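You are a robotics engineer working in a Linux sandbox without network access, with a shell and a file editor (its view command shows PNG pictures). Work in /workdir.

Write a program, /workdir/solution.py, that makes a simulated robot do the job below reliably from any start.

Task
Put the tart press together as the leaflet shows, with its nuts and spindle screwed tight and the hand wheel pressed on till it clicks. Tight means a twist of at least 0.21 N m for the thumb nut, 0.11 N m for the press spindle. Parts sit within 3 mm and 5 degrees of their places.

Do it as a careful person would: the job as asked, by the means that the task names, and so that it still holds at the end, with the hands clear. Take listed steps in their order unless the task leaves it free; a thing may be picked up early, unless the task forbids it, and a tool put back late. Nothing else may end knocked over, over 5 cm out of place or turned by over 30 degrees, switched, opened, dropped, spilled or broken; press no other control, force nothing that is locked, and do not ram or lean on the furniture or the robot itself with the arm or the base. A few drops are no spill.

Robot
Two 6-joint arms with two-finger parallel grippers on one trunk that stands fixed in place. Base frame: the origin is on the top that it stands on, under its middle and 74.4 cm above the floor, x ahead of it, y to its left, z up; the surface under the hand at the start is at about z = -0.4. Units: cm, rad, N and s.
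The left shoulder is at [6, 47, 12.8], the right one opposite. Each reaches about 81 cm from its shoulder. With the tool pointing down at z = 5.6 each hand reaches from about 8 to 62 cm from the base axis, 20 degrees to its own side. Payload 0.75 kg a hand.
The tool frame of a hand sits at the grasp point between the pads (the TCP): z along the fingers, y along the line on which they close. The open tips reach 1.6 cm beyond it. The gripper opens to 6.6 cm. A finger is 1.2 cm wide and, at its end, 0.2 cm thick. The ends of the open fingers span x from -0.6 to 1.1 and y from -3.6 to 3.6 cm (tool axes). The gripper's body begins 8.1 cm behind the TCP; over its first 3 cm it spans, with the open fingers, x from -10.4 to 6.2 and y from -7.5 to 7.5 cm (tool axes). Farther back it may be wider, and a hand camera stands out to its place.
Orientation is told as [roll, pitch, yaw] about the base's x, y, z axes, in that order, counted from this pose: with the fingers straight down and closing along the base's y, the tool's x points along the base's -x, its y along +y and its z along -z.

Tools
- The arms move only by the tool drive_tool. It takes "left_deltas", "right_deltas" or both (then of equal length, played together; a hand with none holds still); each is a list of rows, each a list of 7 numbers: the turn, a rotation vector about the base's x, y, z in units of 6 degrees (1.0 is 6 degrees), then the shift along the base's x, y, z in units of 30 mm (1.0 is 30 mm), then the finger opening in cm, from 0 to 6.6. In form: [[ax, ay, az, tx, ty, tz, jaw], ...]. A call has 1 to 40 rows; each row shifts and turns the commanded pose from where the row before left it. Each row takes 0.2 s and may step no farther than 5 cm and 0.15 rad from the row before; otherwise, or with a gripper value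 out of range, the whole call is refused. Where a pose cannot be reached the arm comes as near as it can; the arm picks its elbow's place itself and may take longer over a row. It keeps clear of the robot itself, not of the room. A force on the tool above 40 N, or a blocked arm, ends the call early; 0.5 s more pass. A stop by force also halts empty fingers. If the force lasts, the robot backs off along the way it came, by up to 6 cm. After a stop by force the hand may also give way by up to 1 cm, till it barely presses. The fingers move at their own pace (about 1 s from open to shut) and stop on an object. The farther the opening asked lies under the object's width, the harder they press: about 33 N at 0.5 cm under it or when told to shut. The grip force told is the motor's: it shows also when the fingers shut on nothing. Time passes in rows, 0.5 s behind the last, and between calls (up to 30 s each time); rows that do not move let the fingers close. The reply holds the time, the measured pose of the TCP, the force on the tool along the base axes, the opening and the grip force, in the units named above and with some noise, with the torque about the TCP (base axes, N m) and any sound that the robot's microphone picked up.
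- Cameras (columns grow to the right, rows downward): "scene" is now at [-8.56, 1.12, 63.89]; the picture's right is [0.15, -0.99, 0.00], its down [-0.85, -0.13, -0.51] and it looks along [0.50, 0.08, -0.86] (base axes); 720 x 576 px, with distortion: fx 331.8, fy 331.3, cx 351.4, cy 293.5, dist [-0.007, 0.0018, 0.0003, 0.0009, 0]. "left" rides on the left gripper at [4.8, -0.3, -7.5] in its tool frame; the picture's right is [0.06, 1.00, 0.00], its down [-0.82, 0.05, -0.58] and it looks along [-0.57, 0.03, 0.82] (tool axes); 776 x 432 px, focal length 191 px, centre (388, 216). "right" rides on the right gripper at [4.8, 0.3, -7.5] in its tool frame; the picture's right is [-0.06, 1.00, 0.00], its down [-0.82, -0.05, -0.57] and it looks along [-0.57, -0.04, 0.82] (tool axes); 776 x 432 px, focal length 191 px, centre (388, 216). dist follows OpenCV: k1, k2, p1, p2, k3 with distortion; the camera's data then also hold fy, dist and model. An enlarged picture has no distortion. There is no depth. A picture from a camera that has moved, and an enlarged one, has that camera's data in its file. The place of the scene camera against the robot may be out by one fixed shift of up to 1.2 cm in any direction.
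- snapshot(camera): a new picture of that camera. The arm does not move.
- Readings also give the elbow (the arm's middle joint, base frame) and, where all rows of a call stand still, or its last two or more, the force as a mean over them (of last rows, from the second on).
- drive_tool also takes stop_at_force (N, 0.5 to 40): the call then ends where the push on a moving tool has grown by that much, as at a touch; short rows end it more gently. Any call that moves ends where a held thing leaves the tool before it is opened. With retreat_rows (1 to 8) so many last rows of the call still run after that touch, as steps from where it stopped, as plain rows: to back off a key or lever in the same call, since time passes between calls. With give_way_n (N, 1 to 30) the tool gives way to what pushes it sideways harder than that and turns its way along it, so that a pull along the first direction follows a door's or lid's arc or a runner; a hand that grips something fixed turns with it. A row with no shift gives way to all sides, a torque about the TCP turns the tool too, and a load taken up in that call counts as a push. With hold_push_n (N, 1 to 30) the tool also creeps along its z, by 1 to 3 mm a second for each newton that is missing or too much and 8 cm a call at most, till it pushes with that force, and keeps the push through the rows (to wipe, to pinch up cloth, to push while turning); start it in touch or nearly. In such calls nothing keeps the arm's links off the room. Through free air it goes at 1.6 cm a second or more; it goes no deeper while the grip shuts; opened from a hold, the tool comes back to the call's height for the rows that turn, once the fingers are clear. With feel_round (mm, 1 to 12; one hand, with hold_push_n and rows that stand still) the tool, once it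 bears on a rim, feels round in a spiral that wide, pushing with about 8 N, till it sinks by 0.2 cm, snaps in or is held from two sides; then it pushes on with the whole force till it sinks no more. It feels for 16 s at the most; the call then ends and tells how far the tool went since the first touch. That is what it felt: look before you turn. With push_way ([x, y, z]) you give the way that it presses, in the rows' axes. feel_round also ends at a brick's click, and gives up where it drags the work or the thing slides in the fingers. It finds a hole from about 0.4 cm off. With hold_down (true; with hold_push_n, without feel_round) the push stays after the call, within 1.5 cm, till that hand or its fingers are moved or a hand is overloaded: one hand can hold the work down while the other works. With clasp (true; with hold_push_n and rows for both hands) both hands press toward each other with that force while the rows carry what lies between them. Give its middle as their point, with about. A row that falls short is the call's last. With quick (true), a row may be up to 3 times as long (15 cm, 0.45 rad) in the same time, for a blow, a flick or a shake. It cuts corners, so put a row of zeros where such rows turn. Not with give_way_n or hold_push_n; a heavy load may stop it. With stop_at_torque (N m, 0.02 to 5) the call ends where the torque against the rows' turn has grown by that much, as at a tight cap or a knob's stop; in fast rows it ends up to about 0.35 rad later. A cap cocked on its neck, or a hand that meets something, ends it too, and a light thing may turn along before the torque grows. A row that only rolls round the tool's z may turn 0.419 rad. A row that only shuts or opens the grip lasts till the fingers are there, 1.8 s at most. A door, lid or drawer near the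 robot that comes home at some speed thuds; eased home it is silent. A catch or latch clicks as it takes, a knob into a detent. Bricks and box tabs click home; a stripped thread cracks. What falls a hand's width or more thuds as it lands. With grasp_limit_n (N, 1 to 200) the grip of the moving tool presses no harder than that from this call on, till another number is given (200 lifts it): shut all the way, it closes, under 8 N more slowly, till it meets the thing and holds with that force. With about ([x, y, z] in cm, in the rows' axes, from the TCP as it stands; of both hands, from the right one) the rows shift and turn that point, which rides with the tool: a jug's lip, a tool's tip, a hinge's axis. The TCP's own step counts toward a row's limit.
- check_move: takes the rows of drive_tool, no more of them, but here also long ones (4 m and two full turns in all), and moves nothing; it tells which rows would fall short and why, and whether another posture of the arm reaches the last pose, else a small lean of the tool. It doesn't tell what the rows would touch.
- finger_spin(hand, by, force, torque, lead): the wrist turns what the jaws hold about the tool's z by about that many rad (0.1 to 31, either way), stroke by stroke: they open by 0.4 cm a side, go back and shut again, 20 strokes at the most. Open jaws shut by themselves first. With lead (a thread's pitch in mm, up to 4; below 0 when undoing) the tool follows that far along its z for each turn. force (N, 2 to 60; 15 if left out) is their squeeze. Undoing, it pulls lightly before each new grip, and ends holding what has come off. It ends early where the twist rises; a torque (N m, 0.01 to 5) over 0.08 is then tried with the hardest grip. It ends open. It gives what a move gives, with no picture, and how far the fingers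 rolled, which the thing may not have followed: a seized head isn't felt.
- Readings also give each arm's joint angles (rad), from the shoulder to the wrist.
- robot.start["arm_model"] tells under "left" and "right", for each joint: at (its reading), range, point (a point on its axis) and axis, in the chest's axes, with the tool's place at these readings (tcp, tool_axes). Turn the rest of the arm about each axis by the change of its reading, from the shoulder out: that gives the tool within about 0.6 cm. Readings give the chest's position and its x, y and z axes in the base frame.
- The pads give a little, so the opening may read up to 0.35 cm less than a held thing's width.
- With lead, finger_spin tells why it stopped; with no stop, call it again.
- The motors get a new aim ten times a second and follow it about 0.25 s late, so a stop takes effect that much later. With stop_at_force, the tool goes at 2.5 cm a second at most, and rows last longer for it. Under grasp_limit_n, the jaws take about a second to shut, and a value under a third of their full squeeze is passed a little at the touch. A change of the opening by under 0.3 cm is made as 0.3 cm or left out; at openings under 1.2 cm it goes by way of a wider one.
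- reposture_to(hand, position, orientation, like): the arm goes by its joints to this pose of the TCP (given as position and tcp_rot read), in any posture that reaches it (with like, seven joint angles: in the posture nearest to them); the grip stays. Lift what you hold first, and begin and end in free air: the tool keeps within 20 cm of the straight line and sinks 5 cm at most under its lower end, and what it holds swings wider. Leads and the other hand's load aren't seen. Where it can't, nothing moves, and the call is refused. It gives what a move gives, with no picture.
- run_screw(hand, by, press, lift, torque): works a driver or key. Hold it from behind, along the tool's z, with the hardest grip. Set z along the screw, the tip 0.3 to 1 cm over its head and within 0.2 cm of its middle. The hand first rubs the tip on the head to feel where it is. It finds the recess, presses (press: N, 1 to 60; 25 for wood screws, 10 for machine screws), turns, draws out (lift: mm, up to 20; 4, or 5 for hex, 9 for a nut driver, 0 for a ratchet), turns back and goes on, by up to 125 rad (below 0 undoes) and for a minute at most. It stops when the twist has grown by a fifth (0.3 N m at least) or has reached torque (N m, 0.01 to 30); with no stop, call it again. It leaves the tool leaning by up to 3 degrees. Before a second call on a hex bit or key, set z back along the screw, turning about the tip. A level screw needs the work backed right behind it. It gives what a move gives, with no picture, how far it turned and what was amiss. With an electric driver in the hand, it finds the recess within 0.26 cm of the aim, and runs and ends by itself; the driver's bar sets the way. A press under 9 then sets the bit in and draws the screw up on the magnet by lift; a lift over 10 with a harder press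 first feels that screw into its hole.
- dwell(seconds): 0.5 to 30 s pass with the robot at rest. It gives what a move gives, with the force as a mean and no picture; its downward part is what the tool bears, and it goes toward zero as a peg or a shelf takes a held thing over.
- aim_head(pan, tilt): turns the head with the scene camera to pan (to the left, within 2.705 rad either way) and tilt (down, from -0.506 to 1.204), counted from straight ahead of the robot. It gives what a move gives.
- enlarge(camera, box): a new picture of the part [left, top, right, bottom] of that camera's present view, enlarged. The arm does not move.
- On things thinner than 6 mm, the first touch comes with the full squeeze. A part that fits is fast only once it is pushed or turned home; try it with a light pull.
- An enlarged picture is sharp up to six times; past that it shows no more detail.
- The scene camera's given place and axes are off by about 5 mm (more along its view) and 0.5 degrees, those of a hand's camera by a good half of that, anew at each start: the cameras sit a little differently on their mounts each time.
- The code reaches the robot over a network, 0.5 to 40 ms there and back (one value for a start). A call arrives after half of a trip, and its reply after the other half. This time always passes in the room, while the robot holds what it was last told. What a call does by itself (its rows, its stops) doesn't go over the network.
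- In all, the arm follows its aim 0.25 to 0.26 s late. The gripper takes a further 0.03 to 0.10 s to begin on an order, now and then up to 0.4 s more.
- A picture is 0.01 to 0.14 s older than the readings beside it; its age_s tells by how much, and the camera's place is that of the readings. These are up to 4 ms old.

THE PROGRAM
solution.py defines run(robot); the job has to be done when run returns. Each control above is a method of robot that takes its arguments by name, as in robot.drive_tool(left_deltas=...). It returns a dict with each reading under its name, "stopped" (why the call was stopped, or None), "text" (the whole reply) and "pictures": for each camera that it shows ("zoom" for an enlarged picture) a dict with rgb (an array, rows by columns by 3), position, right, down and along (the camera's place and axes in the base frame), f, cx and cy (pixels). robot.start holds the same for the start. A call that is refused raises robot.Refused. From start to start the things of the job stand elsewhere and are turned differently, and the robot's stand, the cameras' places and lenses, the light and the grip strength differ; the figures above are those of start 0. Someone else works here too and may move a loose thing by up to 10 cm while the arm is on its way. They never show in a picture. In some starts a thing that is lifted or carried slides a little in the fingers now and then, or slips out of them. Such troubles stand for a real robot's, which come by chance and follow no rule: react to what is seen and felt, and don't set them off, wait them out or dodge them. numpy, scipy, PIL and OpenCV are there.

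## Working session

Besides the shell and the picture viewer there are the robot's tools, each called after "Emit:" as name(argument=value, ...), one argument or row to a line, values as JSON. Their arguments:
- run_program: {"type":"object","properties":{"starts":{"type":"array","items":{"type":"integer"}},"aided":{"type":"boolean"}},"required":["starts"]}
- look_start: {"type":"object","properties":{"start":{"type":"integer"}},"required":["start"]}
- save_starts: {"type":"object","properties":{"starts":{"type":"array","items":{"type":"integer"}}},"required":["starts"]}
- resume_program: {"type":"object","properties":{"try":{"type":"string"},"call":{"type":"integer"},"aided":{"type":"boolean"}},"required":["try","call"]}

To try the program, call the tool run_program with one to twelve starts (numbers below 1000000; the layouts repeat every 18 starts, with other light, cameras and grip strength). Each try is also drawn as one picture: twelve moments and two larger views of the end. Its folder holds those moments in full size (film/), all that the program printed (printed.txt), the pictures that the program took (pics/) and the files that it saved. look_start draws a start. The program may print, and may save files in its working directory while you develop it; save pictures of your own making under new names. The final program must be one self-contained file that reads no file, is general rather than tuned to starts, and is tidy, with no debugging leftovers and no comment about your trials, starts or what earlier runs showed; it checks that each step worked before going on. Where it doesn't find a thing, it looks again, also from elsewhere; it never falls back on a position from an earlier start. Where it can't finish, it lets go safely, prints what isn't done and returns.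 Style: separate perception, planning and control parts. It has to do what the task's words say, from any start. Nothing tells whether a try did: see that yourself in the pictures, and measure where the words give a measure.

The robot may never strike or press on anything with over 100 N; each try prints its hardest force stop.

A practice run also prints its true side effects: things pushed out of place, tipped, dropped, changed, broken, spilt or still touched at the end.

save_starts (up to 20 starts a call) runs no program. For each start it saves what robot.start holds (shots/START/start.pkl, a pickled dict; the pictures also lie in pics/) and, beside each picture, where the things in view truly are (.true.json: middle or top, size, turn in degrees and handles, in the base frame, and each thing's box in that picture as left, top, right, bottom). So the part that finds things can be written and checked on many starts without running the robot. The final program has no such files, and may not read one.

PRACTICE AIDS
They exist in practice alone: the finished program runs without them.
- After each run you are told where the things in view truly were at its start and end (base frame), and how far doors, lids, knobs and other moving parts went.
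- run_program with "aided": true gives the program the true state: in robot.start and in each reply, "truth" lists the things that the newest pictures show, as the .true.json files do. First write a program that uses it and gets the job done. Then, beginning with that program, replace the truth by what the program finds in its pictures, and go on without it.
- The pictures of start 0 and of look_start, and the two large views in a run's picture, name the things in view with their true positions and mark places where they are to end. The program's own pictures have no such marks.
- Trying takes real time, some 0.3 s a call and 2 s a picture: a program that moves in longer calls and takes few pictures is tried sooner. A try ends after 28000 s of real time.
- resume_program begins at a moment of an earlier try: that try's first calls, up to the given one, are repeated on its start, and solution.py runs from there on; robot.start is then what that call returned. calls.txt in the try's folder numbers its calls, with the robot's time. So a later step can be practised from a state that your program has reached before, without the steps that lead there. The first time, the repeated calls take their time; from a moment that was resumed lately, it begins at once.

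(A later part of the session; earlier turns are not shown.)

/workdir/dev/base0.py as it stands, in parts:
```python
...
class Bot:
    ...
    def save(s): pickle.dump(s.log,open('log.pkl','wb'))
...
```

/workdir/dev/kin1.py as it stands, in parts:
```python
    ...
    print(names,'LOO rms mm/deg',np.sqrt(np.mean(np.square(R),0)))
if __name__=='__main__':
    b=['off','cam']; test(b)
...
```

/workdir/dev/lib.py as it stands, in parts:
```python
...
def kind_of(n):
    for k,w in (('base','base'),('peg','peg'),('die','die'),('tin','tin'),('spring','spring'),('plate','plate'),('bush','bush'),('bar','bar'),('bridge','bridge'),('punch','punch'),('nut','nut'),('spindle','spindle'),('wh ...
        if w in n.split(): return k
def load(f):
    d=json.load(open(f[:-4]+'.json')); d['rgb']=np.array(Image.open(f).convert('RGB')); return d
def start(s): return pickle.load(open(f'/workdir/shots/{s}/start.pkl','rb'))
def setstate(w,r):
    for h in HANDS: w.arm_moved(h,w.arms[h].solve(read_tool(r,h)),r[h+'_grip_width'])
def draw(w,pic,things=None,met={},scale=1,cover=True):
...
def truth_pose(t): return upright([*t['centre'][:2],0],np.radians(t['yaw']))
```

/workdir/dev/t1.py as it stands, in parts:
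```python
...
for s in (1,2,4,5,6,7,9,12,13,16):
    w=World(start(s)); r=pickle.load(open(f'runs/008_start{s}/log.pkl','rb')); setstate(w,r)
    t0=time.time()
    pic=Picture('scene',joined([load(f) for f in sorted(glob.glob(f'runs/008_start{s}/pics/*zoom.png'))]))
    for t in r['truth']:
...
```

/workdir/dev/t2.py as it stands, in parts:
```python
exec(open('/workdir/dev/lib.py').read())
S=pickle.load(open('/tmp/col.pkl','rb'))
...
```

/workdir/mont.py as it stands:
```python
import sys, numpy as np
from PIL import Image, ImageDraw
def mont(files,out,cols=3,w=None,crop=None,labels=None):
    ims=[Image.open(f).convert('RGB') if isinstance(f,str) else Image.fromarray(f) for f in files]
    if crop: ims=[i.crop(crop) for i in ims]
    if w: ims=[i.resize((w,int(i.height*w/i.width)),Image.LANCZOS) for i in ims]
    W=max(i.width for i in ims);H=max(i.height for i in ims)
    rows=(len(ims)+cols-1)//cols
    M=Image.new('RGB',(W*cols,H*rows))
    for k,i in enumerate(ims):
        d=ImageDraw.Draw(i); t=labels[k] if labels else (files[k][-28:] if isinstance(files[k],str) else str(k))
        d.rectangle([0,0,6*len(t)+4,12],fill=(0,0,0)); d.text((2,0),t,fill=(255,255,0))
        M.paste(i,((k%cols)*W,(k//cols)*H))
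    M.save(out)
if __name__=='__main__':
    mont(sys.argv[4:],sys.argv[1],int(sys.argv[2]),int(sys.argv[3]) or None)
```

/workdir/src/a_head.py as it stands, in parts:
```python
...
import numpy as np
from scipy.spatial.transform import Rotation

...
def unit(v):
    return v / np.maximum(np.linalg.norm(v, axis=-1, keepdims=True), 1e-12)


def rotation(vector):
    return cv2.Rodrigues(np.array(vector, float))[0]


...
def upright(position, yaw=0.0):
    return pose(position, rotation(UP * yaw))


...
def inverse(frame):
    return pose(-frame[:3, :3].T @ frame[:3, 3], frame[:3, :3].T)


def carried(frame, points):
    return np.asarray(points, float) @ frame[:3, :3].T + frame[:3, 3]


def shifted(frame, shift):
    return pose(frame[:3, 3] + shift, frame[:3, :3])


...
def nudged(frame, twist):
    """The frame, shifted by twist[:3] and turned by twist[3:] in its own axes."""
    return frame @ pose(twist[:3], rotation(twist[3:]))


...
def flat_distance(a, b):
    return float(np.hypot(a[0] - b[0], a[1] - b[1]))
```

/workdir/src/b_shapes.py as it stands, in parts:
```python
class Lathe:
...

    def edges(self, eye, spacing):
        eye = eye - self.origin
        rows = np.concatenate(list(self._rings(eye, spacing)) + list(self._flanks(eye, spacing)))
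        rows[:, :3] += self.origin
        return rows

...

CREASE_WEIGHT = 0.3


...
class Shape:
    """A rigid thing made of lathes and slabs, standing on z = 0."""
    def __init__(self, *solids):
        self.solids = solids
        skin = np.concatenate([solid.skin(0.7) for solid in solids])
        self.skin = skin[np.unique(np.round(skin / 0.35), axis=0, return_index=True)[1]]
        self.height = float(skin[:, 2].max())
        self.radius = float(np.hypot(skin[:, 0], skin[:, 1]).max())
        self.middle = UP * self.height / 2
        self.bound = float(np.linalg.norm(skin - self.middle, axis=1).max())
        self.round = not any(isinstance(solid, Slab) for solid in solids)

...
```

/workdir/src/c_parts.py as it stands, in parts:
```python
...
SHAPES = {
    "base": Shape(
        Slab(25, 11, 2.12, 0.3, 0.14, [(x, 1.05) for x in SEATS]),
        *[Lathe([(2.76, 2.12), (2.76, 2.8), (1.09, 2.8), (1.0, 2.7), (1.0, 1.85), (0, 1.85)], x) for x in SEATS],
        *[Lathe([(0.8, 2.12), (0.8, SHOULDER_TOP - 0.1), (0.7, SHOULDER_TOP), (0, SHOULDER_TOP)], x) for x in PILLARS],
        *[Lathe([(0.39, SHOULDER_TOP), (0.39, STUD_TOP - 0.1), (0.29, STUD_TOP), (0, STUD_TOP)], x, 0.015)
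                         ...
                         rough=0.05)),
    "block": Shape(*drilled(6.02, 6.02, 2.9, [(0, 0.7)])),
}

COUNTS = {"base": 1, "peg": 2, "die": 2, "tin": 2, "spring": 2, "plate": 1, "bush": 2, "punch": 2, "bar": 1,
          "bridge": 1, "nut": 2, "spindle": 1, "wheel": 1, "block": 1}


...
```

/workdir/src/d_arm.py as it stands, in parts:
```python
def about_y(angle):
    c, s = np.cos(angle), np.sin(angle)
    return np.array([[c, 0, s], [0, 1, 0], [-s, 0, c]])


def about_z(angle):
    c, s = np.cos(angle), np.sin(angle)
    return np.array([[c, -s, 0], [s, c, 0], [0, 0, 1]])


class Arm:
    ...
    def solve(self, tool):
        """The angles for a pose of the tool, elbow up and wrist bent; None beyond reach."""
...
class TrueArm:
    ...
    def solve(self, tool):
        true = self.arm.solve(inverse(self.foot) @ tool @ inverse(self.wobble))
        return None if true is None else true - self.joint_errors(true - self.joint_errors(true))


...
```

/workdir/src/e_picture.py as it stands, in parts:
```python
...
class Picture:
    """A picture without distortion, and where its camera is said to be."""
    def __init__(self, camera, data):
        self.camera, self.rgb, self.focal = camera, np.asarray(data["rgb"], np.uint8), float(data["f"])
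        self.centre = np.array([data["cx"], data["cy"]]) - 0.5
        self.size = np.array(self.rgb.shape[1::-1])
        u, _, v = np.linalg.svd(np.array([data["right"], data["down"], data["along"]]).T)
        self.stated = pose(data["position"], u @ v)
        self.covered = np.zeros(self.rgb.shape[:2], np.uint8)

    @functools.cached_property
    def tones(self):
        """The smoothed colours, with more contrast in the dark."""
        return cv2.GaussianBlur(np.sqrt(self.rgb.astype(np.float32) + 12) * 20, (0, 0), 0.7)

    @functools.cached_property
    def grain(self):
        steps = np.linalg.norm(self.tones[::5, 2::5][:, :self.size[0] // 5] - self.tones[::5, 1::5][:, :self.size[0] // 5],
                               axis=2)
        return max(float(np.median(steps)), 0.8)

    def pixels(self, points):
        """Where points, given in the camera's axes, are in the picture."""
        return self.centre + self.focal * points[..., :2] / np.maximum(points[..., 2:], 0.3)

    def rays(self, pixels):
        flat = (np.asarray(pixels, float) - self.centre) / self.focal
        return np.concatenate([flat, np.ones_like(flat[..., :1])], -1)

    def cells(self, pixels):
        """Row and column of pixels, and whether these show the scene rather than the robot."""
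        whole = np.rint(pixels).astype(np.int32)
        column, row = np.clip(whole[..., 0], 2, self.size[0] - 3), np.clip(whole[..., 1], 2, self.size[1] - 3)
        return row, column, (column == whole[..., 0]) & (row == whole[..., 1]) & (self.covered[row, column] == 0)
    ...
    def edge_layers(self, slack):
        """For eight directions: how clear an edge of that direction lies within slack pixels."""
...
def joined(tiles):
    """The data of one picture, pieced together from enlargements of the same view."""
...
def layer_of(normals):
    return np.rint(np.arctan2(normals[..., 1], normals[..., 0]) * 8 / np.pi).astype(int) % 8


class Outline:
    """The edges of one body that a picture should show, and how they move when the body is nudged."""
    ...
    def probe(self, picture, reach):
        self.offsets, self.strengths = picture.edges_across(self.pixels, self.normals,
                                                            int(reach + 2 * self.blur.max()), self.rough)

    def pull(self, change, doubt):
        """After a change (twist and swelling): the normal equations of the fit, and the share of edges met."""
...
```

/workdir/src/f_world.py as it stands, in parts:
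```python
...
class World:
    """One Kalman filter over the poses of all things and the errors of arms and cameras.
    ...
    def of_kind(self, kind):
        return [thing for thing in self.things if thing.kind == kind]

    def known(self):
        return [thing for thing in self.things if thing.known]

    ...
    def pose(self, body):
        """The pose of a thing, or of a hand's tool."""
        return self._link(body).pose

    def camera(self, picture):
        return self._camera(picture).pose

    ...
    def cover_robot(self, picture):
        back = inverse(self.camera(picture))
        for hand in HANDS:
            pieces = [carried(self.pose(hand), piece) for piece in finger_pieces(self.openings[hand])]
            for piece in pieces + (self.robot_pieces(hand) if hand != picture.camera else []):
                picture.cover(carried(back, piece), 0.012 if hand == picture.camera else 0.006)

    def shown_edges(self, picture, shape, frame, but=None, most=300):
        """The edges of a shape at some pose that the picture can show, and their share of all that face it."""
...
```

View /tmp/m1.png

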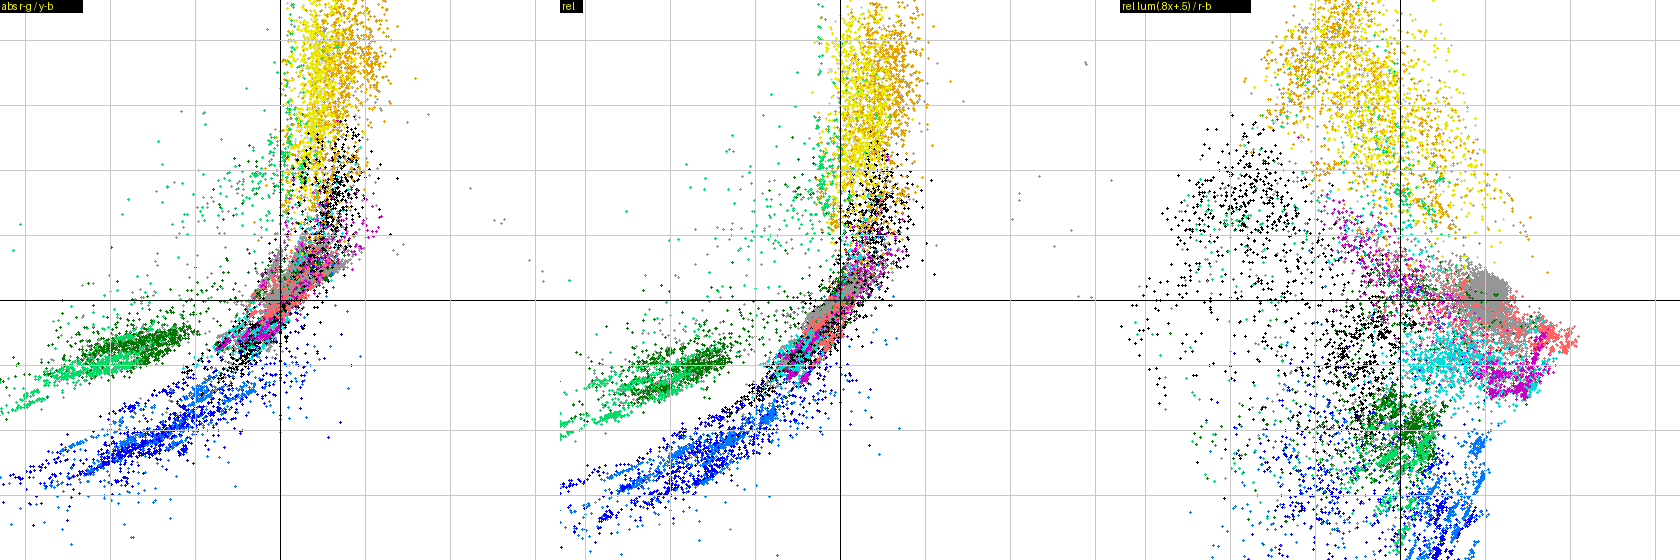

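```bash
cd /workdir && cat > dev/t3.py <<'E'
exec(open('/workdir/dev/lib.py').read())
ims=[]
for s in (1,4,12,13):
    w=World(start(s)); r=pickle.load(open(f'runs/008_start{s}/log.pkl','rb')); setstate(w,r)
    pic=Picture('scene',joined([load(f) for f in sorted(glob.glob(f'runs/008_start{s}/pics/*zoom.png'))]))
    for t in r['truth']:
        th=[a for a in w.of_kind(kind_of(t['name'])) if not a.known]
        if th: w.put(th[0],None,truth_pose(t),(.05,.05,0,0,0,.01))
    w.cover_robot(pic); met=w.fit(pic,w.known(),most=20)
    back=inverse(w.camera(pic))
    X,Y=np.meshgrid(np.arange(90,-40,-.25),np.arange(110,-90,-.25),indexing='ij')
    Z=np.where(X<-14,-74.,0)
    im=cv2.remap(pic.rgb,pic.pixels(carried(back,np.stack([X,Y,Z],-1))).astype(np.float32),None,cv2.INTER_LINEAR)
    for x in range(-40,91,20): cv2.line(im,(0,(90-x)*4),(800,(90-x)*4),(255,255,0)); cv2.putText(im,str(x),(2,(90-x)*4),0,.4,(255,0,0))
    for y in range(-80,111,20): cv2.line(im,((110-y)*4,0),((110-y)*4,520),(255,255,0)); cv2.putText(im,str(y),((110-y)*4,515),0,.4,(255,0,0))
    ims.append(im)
mont(ims,'/tmp/m1.png',2)
E
python dev/t3.py
```

```text
(no output)
```

View /tmp/m1.png

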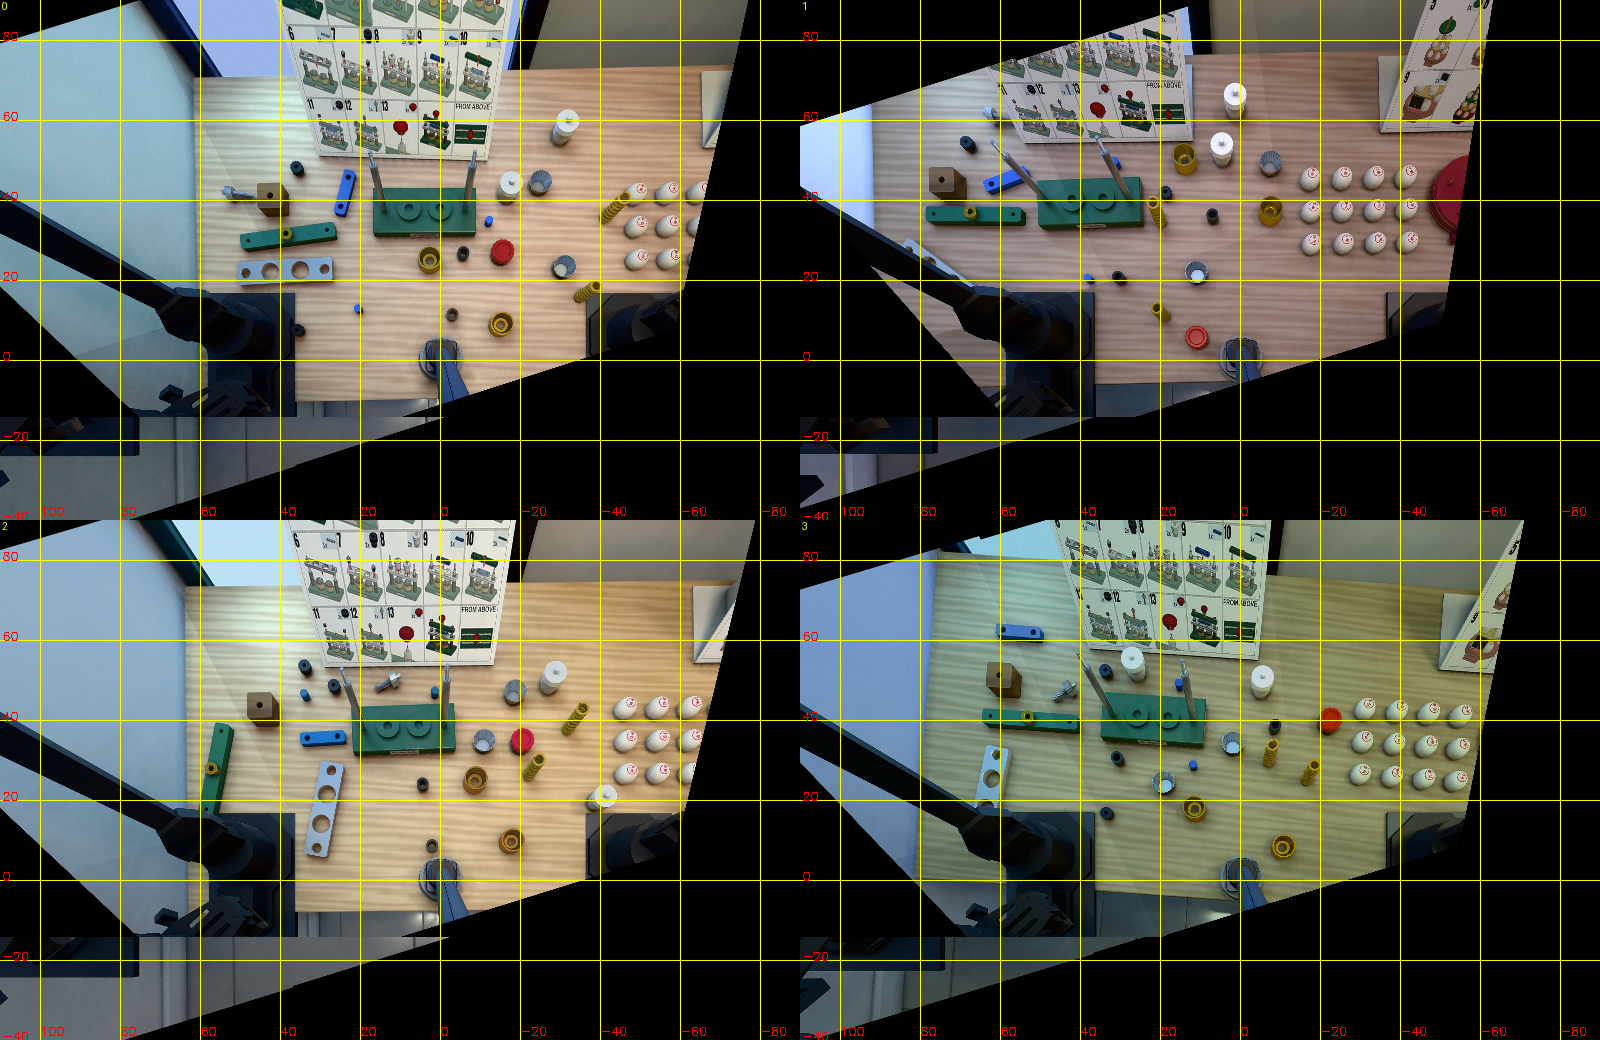

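```bash
cd /workdir
python - <<'E'
import sys; sys.path.insert(0,'/workdir')
from mont import mont
from PIL import Image
import numpy as np
a=Image.open('/workdir/runs/008_start1/pics/004_scene.png').crop((310,60,560,260)).resize((1000,800),Image.BICUBIC)
b=Image.open('/workdir/runs/008_start4/pics/004_scene.png').crop((570,60,720,260)).resize((600,800),Image.BICUBIC)
Image.fromarray(np.hstack([np.array(a),np.array(b)])).save('/tmp/m1.png')
E
```

```text
(no output)
```

View /tmp/m1.png

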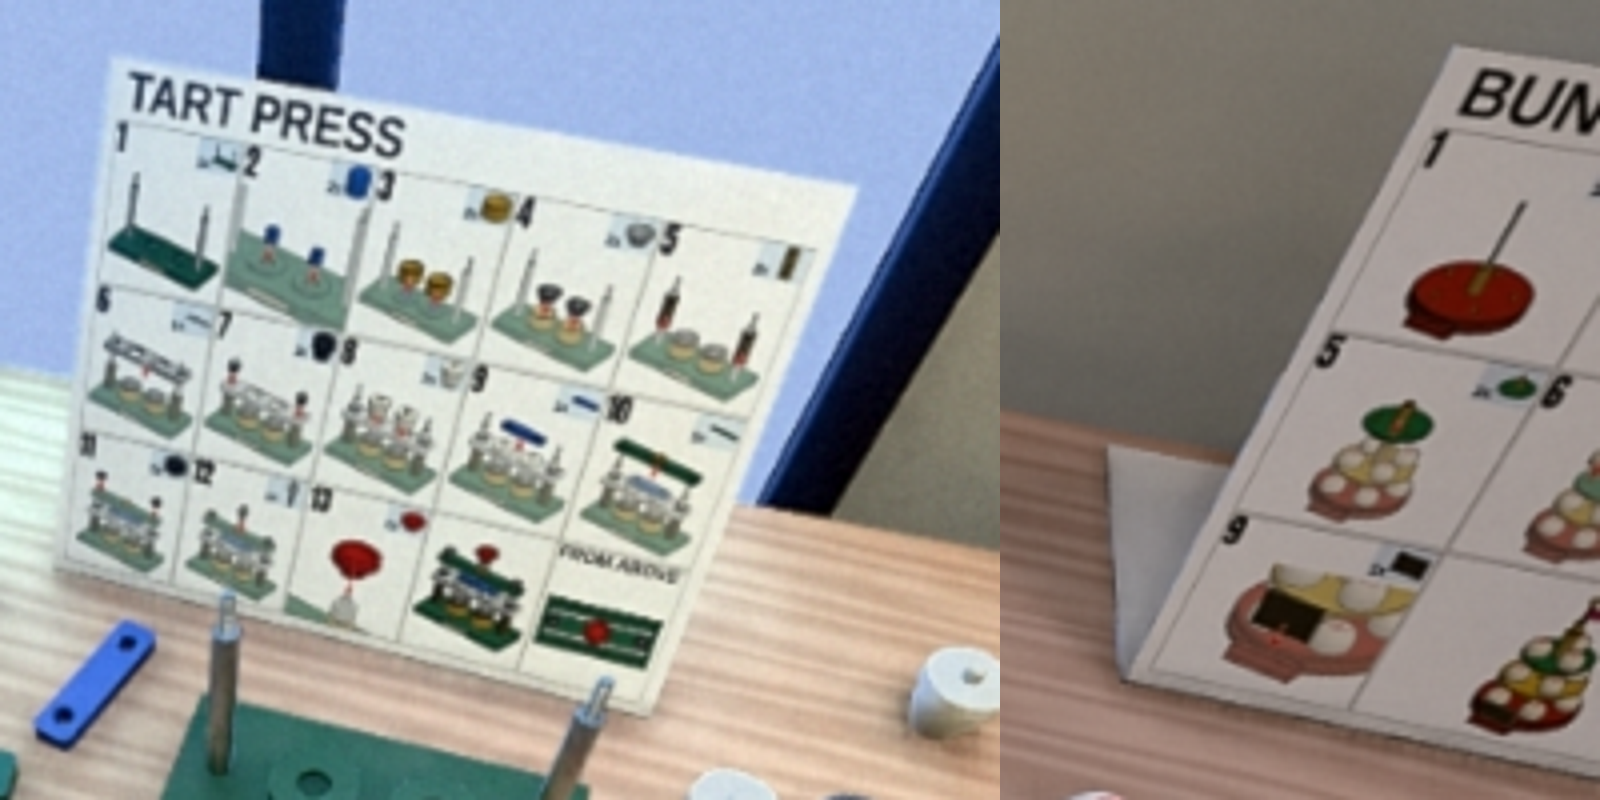

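```bash
cd /workdir && cat > dev/t4.py <<'E'
exec(open('/workdir/dev/lib.py').read())
from scipy.optimize import least_squares
s=1
w=World(start(s)); r=pickle.load(open(f'runs/008_start{s}/log.pkl','rb')); setstate(w,r)
pic=Picture('scene',joined([load(f) for f in sorted(glob.glob(f'runs/008_start{s}/pics/*zoom.png'))]))
for t in r['truth']:
    th=[a for a in w.of_kind(kind_of(t['name'])) if not a.known]
    if th: w.put(th[0],None,truth_pose(t),(.05,.05,0,0,0,.01))
w.cover_robot(pic); met=w.fit(pic,w.known(),most=20)
d=load('runs/008_start1/pics/004_scene.png'); p2=Picture('scene',d); back=inverse(w.camera(p2))
px=np.array([(110,57),(858,188),(643,714),(52,567),(113,120),(818,249),(638,697),(64,558)])/4+(310,60)-.5
def f(v):
    x,y,yaw,lean,W,H,m,b,t,z=v
    F=upright([x,y,z],yaw)@pose(axes=about_y(lean))
    P=[(0,W/2,H),(0,-W/2,H),(0,-W/2,0),(0,W/2,0),(0,m,t),(0,-m,t),(0,-m,b),(0,m,b)]
    return np.r_[(p2.pixels(carried(back@F,P))-px).ravel(),z*10]
o=least_squares(f,[50,10,0,.4,42,30,20,1,26,0]); print(o.x,np.degrees(o.x[3]),o.fun)
E
python dev/t4.py
```

```text
[50.56  9.4  -0.02  0.5  41.84 29.96 20.2   0.93 26.98 -0.  ] 28.83553196718708 [-0.46 -0.19 -0.63 -0.12  0.66  0.41  0.55 -0.09  0.01 -0.2  -0.44  0.02  0.45  0.68  0.24 -0.49 -0.  ]
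```

```bash
cd /workdir && python - <<'E'
s=open('/workdir/src/b_shapes.py').read()
s=s.replace('''CREASE_WEIGHT = 0.3
''','''class Board:
    """A thin board that rises from the y axis and leans toward +x, with lines printed across it and up it."""

    def __init__(self, width, length, lean, rows=(), columns=()):
        self.frame, self.width, self.length = pose(axes=rotation((0, lean, 0))), width, length
        self.lines = [line for ys, zs in (((-width / 2, width / 2), (0, length)), (columns, rows))
                      for line in [((0, ys[0], z), (0, ys[-1], z)) for z in zs]
                      + [((0, y, zs[0]), (0, y, zs[-1])) for y in ys]]

    def edges(self, eye, spacing):
        return np.array([np.r_[point, unit(b - a), unit(eye - point), 1, 0] for a, b in carried(self.frame, self.lines)
                         for point in np.linspace(a, b, int(np.linalg.norm(b - a) / max(spacing, 1.5)))])

    def hides(self, points, eye):
        points, eye = carried(inverse(self.frame), points), carried(inverse(self.frame), eye)
        crossing = points + (eye - points) * points[:, :1] / (points[:, :1] - eye[0] + 1e-9)
        return ((points[:, 0] * eye[0] < 0) & (np.abs(crossing[:, 1]) < self.width / 2)
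                & (crossing[:, 2] > 0) & (crossing[:, 2] < self.length))

    def skin(self, spacing):
        return carried(self.frame, list(itertools.product(
            [0], np.linspace(-self.width / 2, self.width / 2, int(self.width / spacing)),
            np.linspace(0, self.length, int(self.length / spacing)))))


CREASE_WEIGHT = 0.3
''')
s=s.replace("self.round = not any(isinstance(solid, Slab) for solid in solids)","self.round = all(isinstance(solid, Lathe) for solid in solids)")
s=s.replace('''    def edges(self, eye, spacing):
        return np.concatenate([solid.edges(eye, spacing) for solid in self.solids])
''','''    @functools.cached_property
    def rests(self):
        """The poses in which it can lie on a table with its middle over the origin; the first is upright."""
        hull = cv2.approxPolyDP(cv2.convexHull(self.skin[:, 1:].astype(np.float32)), 0.06, True)[:, 0]
        balance, rests = self.skin[:, 1:].mean(0), [np.eye(4)]
        for a, b in zip(hull, np.roll(hull, -1, 0)):
            along = unit(b - a)
            roll = np.arctan2(along[1], along[0])
            if (roll > 0.3 or roll < -3.1) and (balance - a) @ along > -0.4 and (b - balance) @ along > -0.4:
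                turn = rotation((-roll, 0, 0))
                rests.append(pose((0, -turn[1] @ self.middle, -(self.skin @ turn[2]).min()), turn))
        return rests

    def edges(self, eye, spacing):
        return np.concatenate([solid.edges(eye, spacing) for solid in self.solids])
''')
open('/workdir/src/b_shapes.py','w').write(s)
s=open('/workdir/src/c_parts.py').read()
s=s.replace('''[(0, 0.7)])),
}''','''[(0, 0.7)])),
    "leaflet": Shape(Board(42, 30, 0.51, np.linspace(0.93, 27, 4), np.linspace(-20.2, 20.2, 6)),
                     Board(42, 18, np.pi / 2)),
}''')
s=s.replace('''COUNTS = {"base": 1, "peg": 2, "die": 2, "tin": 2, "spring": 2, "plate": 1, "bush": 2, "punch": 2, "bar": 1,
          "bridge": 1, "nut": 2, "spindle": 1, "wheel": 1, "block": 1}
''','''COUNTS = {"leaflet": 1, "base": 1, "peg": 2, "die": 2, "tin": 2, "spring": 2, "plate": 1, "bush": 2, "punch": 2,
          "bar": 1, "bridge": 1, "nut": 2, "spindle": 1, "wheel": 1, "block": 1}
COLOURS = {"leaflet": "any", "base": "green", "peg": "blue", "die": "yellow", "tin": "pale", "spring": "yellow",
           "plate": "pale", "bush": "dark", "punch": "pale", "bar": "blue", "bridge": "green", "nut": "dark",
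           "spindle": "pale", "wheel": "red", "block": "brown"}
''')
open('/workdir/src/c_parts.py','w').write(s)
E
cat > src/g_detect.py <<'E'
# ======================================================================
# Perception: finding things and free room on the table
# ======================================================================

MAP_LOW, MAP_SIZE = np.array([-40.0, -90.0]), (135, 200)
MAP_CELLS = np.stack([*np.mgrid[:MAP_SIZE[0], :MAP_SIZE[1]], np.zeros(MAP_SIZE)], -1) + np.r_[MAP_LOW, 0]


def disc(radius):
    return cv2.getStructuringElement(cv2.MORPH_ELLIPSE, (2 * radius + 1, 2 * radius + 1))


def morphed(mask, operation, radius):
    return cv2.morphologyEx(mask.astype(np.uint8), operation, disc(radius)) > 0


def within(points, low, high):
    return ((points[..., :len(low)] >= low) & (points[..., :len(low)] <= high)).all(-1)


class Find:
    def __init__(self, kind, frame, score):
        self.kind, self.pose, self.score = kind, frame, score
        self.skin = carried(frame, SHAPES[kind].skin)

    def overlaps(self, skin):
        near = cKDTree(skin).query(self.skin, distance_upper_bound=0.6)[0] < 0.6
        return near.sum() > 0.25 * min(len(skin), len(self.skin))


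class View:
    """A picture in which things are looked for on the table: first by colour, then by their edges."""

    def __init__(self, world, picture):
        self.world, self.picture = world, picture
        self.back = inverse(world.camera(picture))
        logs = np.log(cv2.GaussianBlur(picture.rgb, (0, 0), 1.2).astype(np.float32) + 10)
        red, green, blue = cv2.split(logs - self._table_tone(logs))
        light, warm = (red + green + blue) / 3, red - blue
        shade = np.clip(-light, 0, 1)
        self.masks = {
            "green": (red - green < -0.35) & (green - blue > -0.4),
            "blue": (green - blue < -0.35) & (warm < -0.75),
            "yellow": (green - blue > 0.4) & (red - green < 0.7) & (red > -1.2),
            "red": (red - green > 0.45) & (green - blue < 0.6),
            "dark": np.maximum(red, green) < -0.5,
            "brown": (warm > 0.04) & (light < -0.08) | (warm > 0.15),
            "pale": ((warm < -0.07) | (light > 0.15)) & (warm > -1.1) & (red - green > -0.5) & (light > -1.0),
            "any": light < np.inf,
            "table": ((light > -0.75) & (light < 0.25) & (warm > -0.13) & (warm < 0.13 + 1.1 * shade)
                      & (np.abs(red + blue - 2 * green) < 0.09 + 0.3 * shade))}

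    def cells(self, points):
        seen = carried(self.back, points)
        row, column, shown = self.picture.cells(self.picture.pixels(seen))
        return row, column, shown & (seen[..., 2] > 2.5)

    def _table_tone(self, logs):
        """The colour of the bare table at each pixel, followed outward from the middle of the work place."""
        row, column, shown = self.cells(MAP_CELLS)
        colours = cv2.blur(logs, (5, 5))[row, column]
        inner = shown & within(MAP_CELLS, (0, -30), (50, 50))
        if inner.sum() < 50:
            return np.median(logs, (0, 1))
        tone = np.broadcast_to(np.median(colours[inner], 0), colours.shape)
        for _ in range(8):
            off = colours - tone
            light = off.mean(2, keepdims=True)
            weights = inner * np.exp(-(light[..., 0] / 0.25) ** 2 - (((off - light) / 0.06) ** 2).sum(2))
            sums = cv2.GaussianBlur(np.dstack([colours * weights[..., None], weights]), (0, 0), 5)
            tone = (sums[..., :3] + 1e-4 * tone) / (sums[..., 3:] + 1e-4)
            inner = shown & morphed(morphed(weights > 0.3, cv2.MORPH_OPEN, 1), cv2.MORPH_DILATE, 6)
        lens = np.array([[self.picture.focal, 0, self.picture.centre[0]],
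                         [0, self.picture.focal, self.picture.centre[1]], [0, 0, 1]])
        ground = np.array([[0, 1, MAP_LOW[0]], [1, 0, MAP_LOW[1]], [0, 0, 0], [0, 0, 1]])
        return cv2.warpPerspective(tone.astype(np.float32), lens @ self.back[:3] @ ground,
                                   tuple(map(int, self.picture.size)), borderMode=cv2.BORDER_REPLICATE)

    @functools.cached_property
    def layers(self):
        return self.picture.edge_layers(3)

    def taken(self, margin):
        """The pixels that show known things."""
        mask = np.zeros(self.picture.rgb.shape[:2], np.uint8)
        for thing in self.world.known():
            frame = self.back @ self.world.pose(thing)
            for solid in thing.shape.solids:
                points = carried(frame, solid.skin(2.0))
                points = points[points[:, 2] > 2.5]
                if len(points):
                    hull = cv2.convexHull(self.picture.pixels(points).astype(np.int32))
                    cv2.fillConvexPoly(mask, hull, 1)
                    cv2.polylines(mask, [hull], True, 1, 1 + int(2 * margin * self.picture.focal / points[:, 2].mean()))
        return mask > 0

    def find(self, wanted, low=(-12, -60), high=(80, 95)):
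        """Where things of some kinds lie, best first.  wanted tells for each kind the rests to try."""
        free = ~self.taken(0)
        finds = [find for kind, rests in wanted.items() for rest in rests
                 for find in self._candidates(kind, rest, free, low, high)]
        skins, kept = [carried(self.world.pose(thing), thing.shape.skin) for thing in self.world.known()], []
        for find in sorted(finds, key=lambda find: -find.score):
            if find.score > 0.62 and not any(find.overlaps(skin) for skin in skins):
                kept.append(find)
                skins.append(find.skin)
        return kept

    def _share(self, points, mask, free):
        row, column, shown = self.cells(points)
        shown &= free[row, column]
        return (mask[row, column] & shown).sum(-1) / np.maximum(shown.sum(-1), 0.3 * points.shape[-2])

    def _candidates(self, kind, rest, free, low, high):
        shape, mask = SHAPES[kind], self.masks[COLOURS[kind]]
        step, yaws = 0.5, np.zeros(1)
        if kind == "leaflet":
            step, yaws, low, high = 0.7, np.arange(-0.3, 0.31, 0.03), (35, -20), (75, 60)
        elif not shape.round or abs(rest[2, 2]) < 0.99:
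            yaws = np.arange(0, np.pi * (1 + (abs(rest[2, 2]) < 0.99)), 0.8 / shape.bound)
        places = np.mgrid[low[0]:high[0]:step, low[1]:high[1]:step, :1].reshape(3, -1).T
        probes = carried(rest, shape.skin[np.random.default_rng(0).permutation(len(shape.skin))[:24]])
        middle = carried(rest, shape.middle)
        inside, outside = probes - 0.25 * unit(probes - middle), probes + 3.5 * unit((probes - middle) * (1, 3, 0))
        row, column, shown = self.cells(MAP_CELLS + middle)
        solid = morphed(mask & free, cv2.MORPH_OPEN, 1)[row, column] & shown
        near = morphed(solid, cv2.MORPH_DILATE, 1 + int(shape.bound / 2))
        places = places[near[tuple(np.rint(places[:, :2] - MAP_LOW).astype(int).T)]]
        groups = []
        for yaw in yaws:
            turn, kept, shares = about_z(yaw), places, np.ones(len(places))
            if kind != "leaflet":
                shares = self._share(places[:, None] + inside @ turn.T, mask, free)
                kept, shares = places[shares > 0.4], shares[shares > 0.4]
                shares -= 0.7 * self._share(kept[:, None] + outside @ turn.T, mask, free)
            patches = np.floor(kept[:, :2] / (6 + 2 * shape.bound)) @ (1, 100)
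            for patch in np.unique(patches):
                best = shares[patches == patch].max()
                groups.append((best, yaw, kept[(patches == patch) & (shares > best - 0.4)]))
        tries = []
        for _, yaw, group in sorted(groups, key=lambda group: -group[0])[:40 + 3 * len(yaws)]:
            tries += self._best_by_edges(shape, upright(group.mean(0), yaw) @ rest, group - group.mean(0))
        tried = []
        for _, frame in sorted(tries, key=lambda entry: -entry[0]):
            ends = carried(frame, probes[:4])
            if len(tried) < 8 and all(np.abs(ends - other).max() > 1.5 for other in tried):
                tried.append(ends)
                frame, met = self._settle(shape, frame)
                colour = self._share(carried(frame @ inverse(rest), inside), mask, free)
                yield Find(kind, frame, met - 0.4 * max(0.7 - colour, 0))

    def _best_by_edges(self, shape, frame, shifts):
        eye = inverse(self.back @ frame)[:3, 3]
        edges = shape.edges(eye, 0.3 + 0.06 * shape.bound)
        edges = edges[~shape.hides(edges[:, :3] + 0.05 * edges[:, 6:9], eye)]
        layer = layer_of(Outline(self.picture, self.back @ frame, edges).normals)
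        row, column, shown = self.cells(carried(frame, edges[:, :3]) + shifts[:, None])
        scores = np.where(shown, self.layers[layer, row, column], 70) @ edges[:, 9] / edges[:, 9].sum()
        for _ in range(2):
            best = np.argmax(scores)
            yield scores[best], shifted(frame, shifts[best])
            scores = scores * (np.linalg.norm(shifts - shifts[best], axis=1) > 2)

    def _settle(self, shape, frame):
        """Slides a shape on the table till its edges fit.  Gives its pose and how well they do."""
        met = share = 0.0
        for doubts in ((4.0, 2.8, 2.0), (1.6, 1.1, 0.7, 0.4, 0.2, 0.2)):
            edges, share = self.world.shown_edges(self.picture, shape, frame, most=200)
            if edges[:, 9].sum() < 8:
                return frame, 0.0
            outline = Outline(self.picture, self.back @ frame, edges)
            outline.probe(self.picture, 2 * doubts[0] + 2)
            ways = np.diag([0, 0, 0, 0, 0, 0, 0.6])
            ways[:6, :6] = np.kron(np.eye(2), frame[:3, :3].T) * (1, 1, 0.3, 0.01, 0.01, 0.2)
            change = np.zeros(7)
            for doubt in doubts:
                stiffness, force, met = outline.pull(ways @ change, doubt)
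                change += np.linalg.solve(ways.T @ stiffness @ ways + np.eye(7), ways.T @ force - change)
            height, frame = frame[2, 3], nudged(frame, (ways @ change)[:6])
            ray = frame[:3, 3] - inverse(self.back)[:3, 3]
            frame = shifted(frame, ray * (height - frame[2, 3]) / ray[2])
        return frame, met - 0.3 * max(0.7 - share, 0) * (shape is not SHAPES["leaflet"])

    def terrain(self):
        """For each cell of the map: how high anything foreign may stand there, and whether it is bare table."""
        row, column, shown = self.cells(MAP_CELLS)
        table = self.masks["table"]
        bare = morphed(table, cv2.MORPH_ERODE, 2)[row, column] & shown
        labels = cv2.connectedComponents(bare.astype(np.uint8), connectivity=4)[1]
        bare &= np.isin(labels, labels[bare & within(MAP_CELLS, (5, -30), (45, 55))])
        own = np.any([within(MAP_CELLS, arm.shoulder[:2] - 13, arm.shoulder[:2] + 13) for arm in self.world.arms.values()], 0)
        explained = ~shown | self.taken(1.2)[row, column] | own | (MAP_CELLS[..., 0] < 7)
        foreign = morphed(~bare & ~explained, cv2.MORPH_OPEN, 1)
        heights, rising = np.zeros(MAP_SIZE), foreign.copy()
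        eye = inverse(self.back)[:3, 3]
        for height in range(1, 26):
            behind = np.rint((eye + (MAP_CELLS - eye) * eye[2] / (eye[2] - height))[..., :2] - MAP_LOW).astype(int)
            heights[rising] = height
            rising &= ~bare[np.clip(behind[..., 0], 0, MAP_SIZE[0] - 1), np.clip(behind[..., 1], 0, MAP_SIZE[1] - 1)]
        beyond = morphed(morphed(rising, cv2.MORPH_OPEN, 2), cv2.MORPH_DILATE, 25) & (rising | explained)
        beyond = morphed(beyond & ~morphed(bare | own, cv2.MORPH_CLOSE, 12), cv2.MORPH_OPEN, 4)
        return np.where(morphed(beyond, cv2.MORPH_ERODE, 3), 100, np.minimum(heights, 8)), bare


E
sed -i 's/^from scipy.spatial.transform import Rotation/from scipy.spatial import cKDTree\nfrom scipy.spatial.transform import Rotation/' src/a_head.py
cat > dev/t5.py <<'E'
exec(open('/workdir/dev/lib.py').read())
ims=[];tims=[]
def runsurvey(d,s):
    w=World(start(s%18)); r=pickle.load(open(f'{d}/log.pkl','rb')); setstate(w,r)
    pic=Picture('scene',joined([load(f) for f in sorted(glob.glob(f'{d}/pics/*zoom.png'))]))
    t0=time.time(); w.cover_robot(pic); out=[]; sc={}
    for kinds in (['leaflet','base'],[k for k in COUNTS if k not in('leaflet','base')]):
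        v=View(w,pic)
        for f in v.find({k:(SHAPES[k].rests[:1] if k!='spindle' else SHAPES[k].rests[1:2]) for k in kinds}):
            th=[a for a in w.of_kind(f.kind) if not a.known]
            if th: w.put(th[0],None,f.pose,(10,10,0,0,0,.3)); sc[th[0]]=f.score
            else: out.append(f'+{f.kind}{f.score:.2f}@{f.pose[0,3]:.0f},{f.pose[1,3]:.0f}')
    t1=time.time()-t0
    bad=[kind_of(t['name']) for t in r['truth'] if not any(a.known and flat_distance(w.pose(a)[:3,3],t['centre'])<2.5 for a in w.of_kind(kind_of(t['name'])))]
    print(s,f'{t1:.1f}s','missing',[t.kind for t in w.things if not t.known],'wrong',bad,'low',[f'{t.kind}{v:.2f}' for t,v in sc.items() if v<.8],*out)
    return w,pic,v,sc
if __name__=='__main__':
  for d in sorted(glob.glob(sys.argv[1])):
    s=int(d.split('start')[-1]); w,pic,v,sc=runsurvey(d,s)
    H,bare=v.terrain(); row,col,sh=v.cells(MAP_CELLS); im=pic.rgb[row,col]*sh[...,None]
    im[bare]=im[bare]//2+(0,90,0); im[H>0]=im[H>0]//2+(100,0,0); im[H>50]=im[H>50]//2+(0,0,120)
    im=cv2.resize(im[::-1,::-1].copy(),None,fx=2,fy=2,interpolation=0)
    for t in w.known():
        for p in carried(w.pose(t),t.shape.skin[::6]): cv2.circle(im,(int(2*(MAP_SIZE[1]-.5-p[1]+MAP_LOW[1])),int(2*(MAP_SIZE[0]-.5-p[0]+MAP_LOW[0]))),0,(255,255,0))
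    tims.append(im); Image.fromarray(draw(w,pic,met=sc)).save(f'/tmp/det{s}.png')
  mont(tims,'/tmp/m1.png',4,labels=sorted(glob.glob(sys.argv[1])))
E
python dev/t5.py 'runs/008_start*'; python - <<'E'
exec(open('/workdir/dev/lib.py').read())
for k,s in SHAPES.items(): print(k,len(s.skin),[int(np.degrees(np.arccos(np.clip(r[2,2],-1,1)))) for r in s.rests],end='; ')
E
```

```text
1 19.7s missing ['leaflet', 'die', 'spindle'] wrong ['tin', 'spring', 'die', 'punch'] low ['base0.75'] +tin0.87@60,-33 +tin0.86@44,-19 +tin0.83@56,16 +tin0.80@72,-11 +tin0.79@71,7 +spring0.79@9,-16 +tin0.77@74,9 +nut0.72@58,-1 +nut0.67@57,25 +spring0.64@33,-40
12 19.6s missing ['leaflet', 'die', 'spindle'] wrong ['punch', 'peg', 'die', 'tin', 'spring', 'punch'] low ['base0.70', 'punch0.79'] +tin0.87@53,-30 +tin0.87@79,10 +tin0.83@35,-48 +tin0.81@78,-12 +spring0.79@10,-18 +tin0.77@74,-12 +nut0.76@62,1 +tin0.76@60,25 +nut0.75@62,-3 +bush0.71@30,-25 +spring0.66@43,-36 +punch0.62@46,-19
13 17.6s missing ['spindle', 'wheel'] wrong [] low ['punch0.80', 'plate0.79'] +tin0.87@53,25 +tin0.85@26,-29 +tin0.85@49,-6 +tin0.83@41,-30 +tin0.83@41,-38 +tin0.82@33,-45 +nut0.74@58,-59
16 20.8s missing ['leaflet', 'spindle'] wrong ['bush'] low ['base0.77', 'plate0.65', 'bush0.63'] +nut0.85@28,1 +nut0.82@57,5 +tin0.81@75,-2 +tin0.76@72,7 +tin0.69@57,24 +nut0.68@59,8 +peg0.67@0,51 +nut0.63@73,29
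2 24.4s missing ['bridge', 'spindle'] wrong ['bridge'] low ['leaflet0.74', 'punch0.79'] +tin0.87@30,-49 +tin0.86@30,-41 +tin0.85@40,-33 +tin0.83@22,-41 +tin0.83@22,-48 +nut0.73@31,46
4 18.7s missing ['plate', 'spindle'] wrong ['plate'] low ['base0.77', 'leaflet0.73', 'peg0.80'] +tin0.90@66,2 +tin0.89@36,-17 +tin0.89@29,-40 +tin0.88@37,-32 +tin0.88@37,-25 +tin0.84@54,5 +nut0.71@65,-43 +nut0.70@62,-54
5 18.0s missing ['spindle', 'block'] wrong [] low ['leaflet0.74'] +tin0.89@50,-1 +tin0.88@34,-45 +tin0.86@25,-53 +tin0.85@33,-53 +tin0.82@41,-53 +nut0.70@15,31 +spring0.70@13,-21
6 17.0s missing ['spindle'] wrong [] low ['leaflet0.62'] +tin0.88@34,-45 +tin0.88@25,-45 +tin0.87@35,-17 +tin0.86@17,-34 +tin0.86@25,-53 +tin0.85@34,-53 +spring0.69@24,10 +spring0.66@38,-25
7 24.6s missing ['base', 'spindle'] wrong ['base'] low [] +tin0.87@40,-49 +tin0.87@62,-17 +tin0.84@39,-42 +tin0.82@48,-49 +tin0.80@41,-57 +spring0.62@44,-13
9 20.1s missing ['leaflet', 'spindle', 'wheel'] wrong ['bar'] low ['base0.71'] +tin0.85@27,-41 +tin0.83@31,-49 +tin0.80@76,-12 +tin0.79@79,-19 +tin0.73@79,-10 +spring0.73@16,-12 +spring0.69@37,-17 +nut0.62@64,-6
base 1563 [0, 109, 179]; peg 88 [0, 131, 179, 48, 90]; die 364 [0, 179, 90]; tin 195 [0, 62, 179]; spring 386 [0, 179, 90]; plate 656 [0, 179, 90]; bush 172 [0, 179, 66, 90]; punch 340 [0, 155, 179, 65, 76]; bar 208 [0, 179, 90]; bridge 507 [0, 178, 90, 112]; nut 125 [0, 179, 31, 90]; spindle 170 [0, 79, 90, 168]; wheel 311 [0, 179, 47, 90]; block 192 [0, 179, 90]; leaflet 3960 [0, 179, 90]; 
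```

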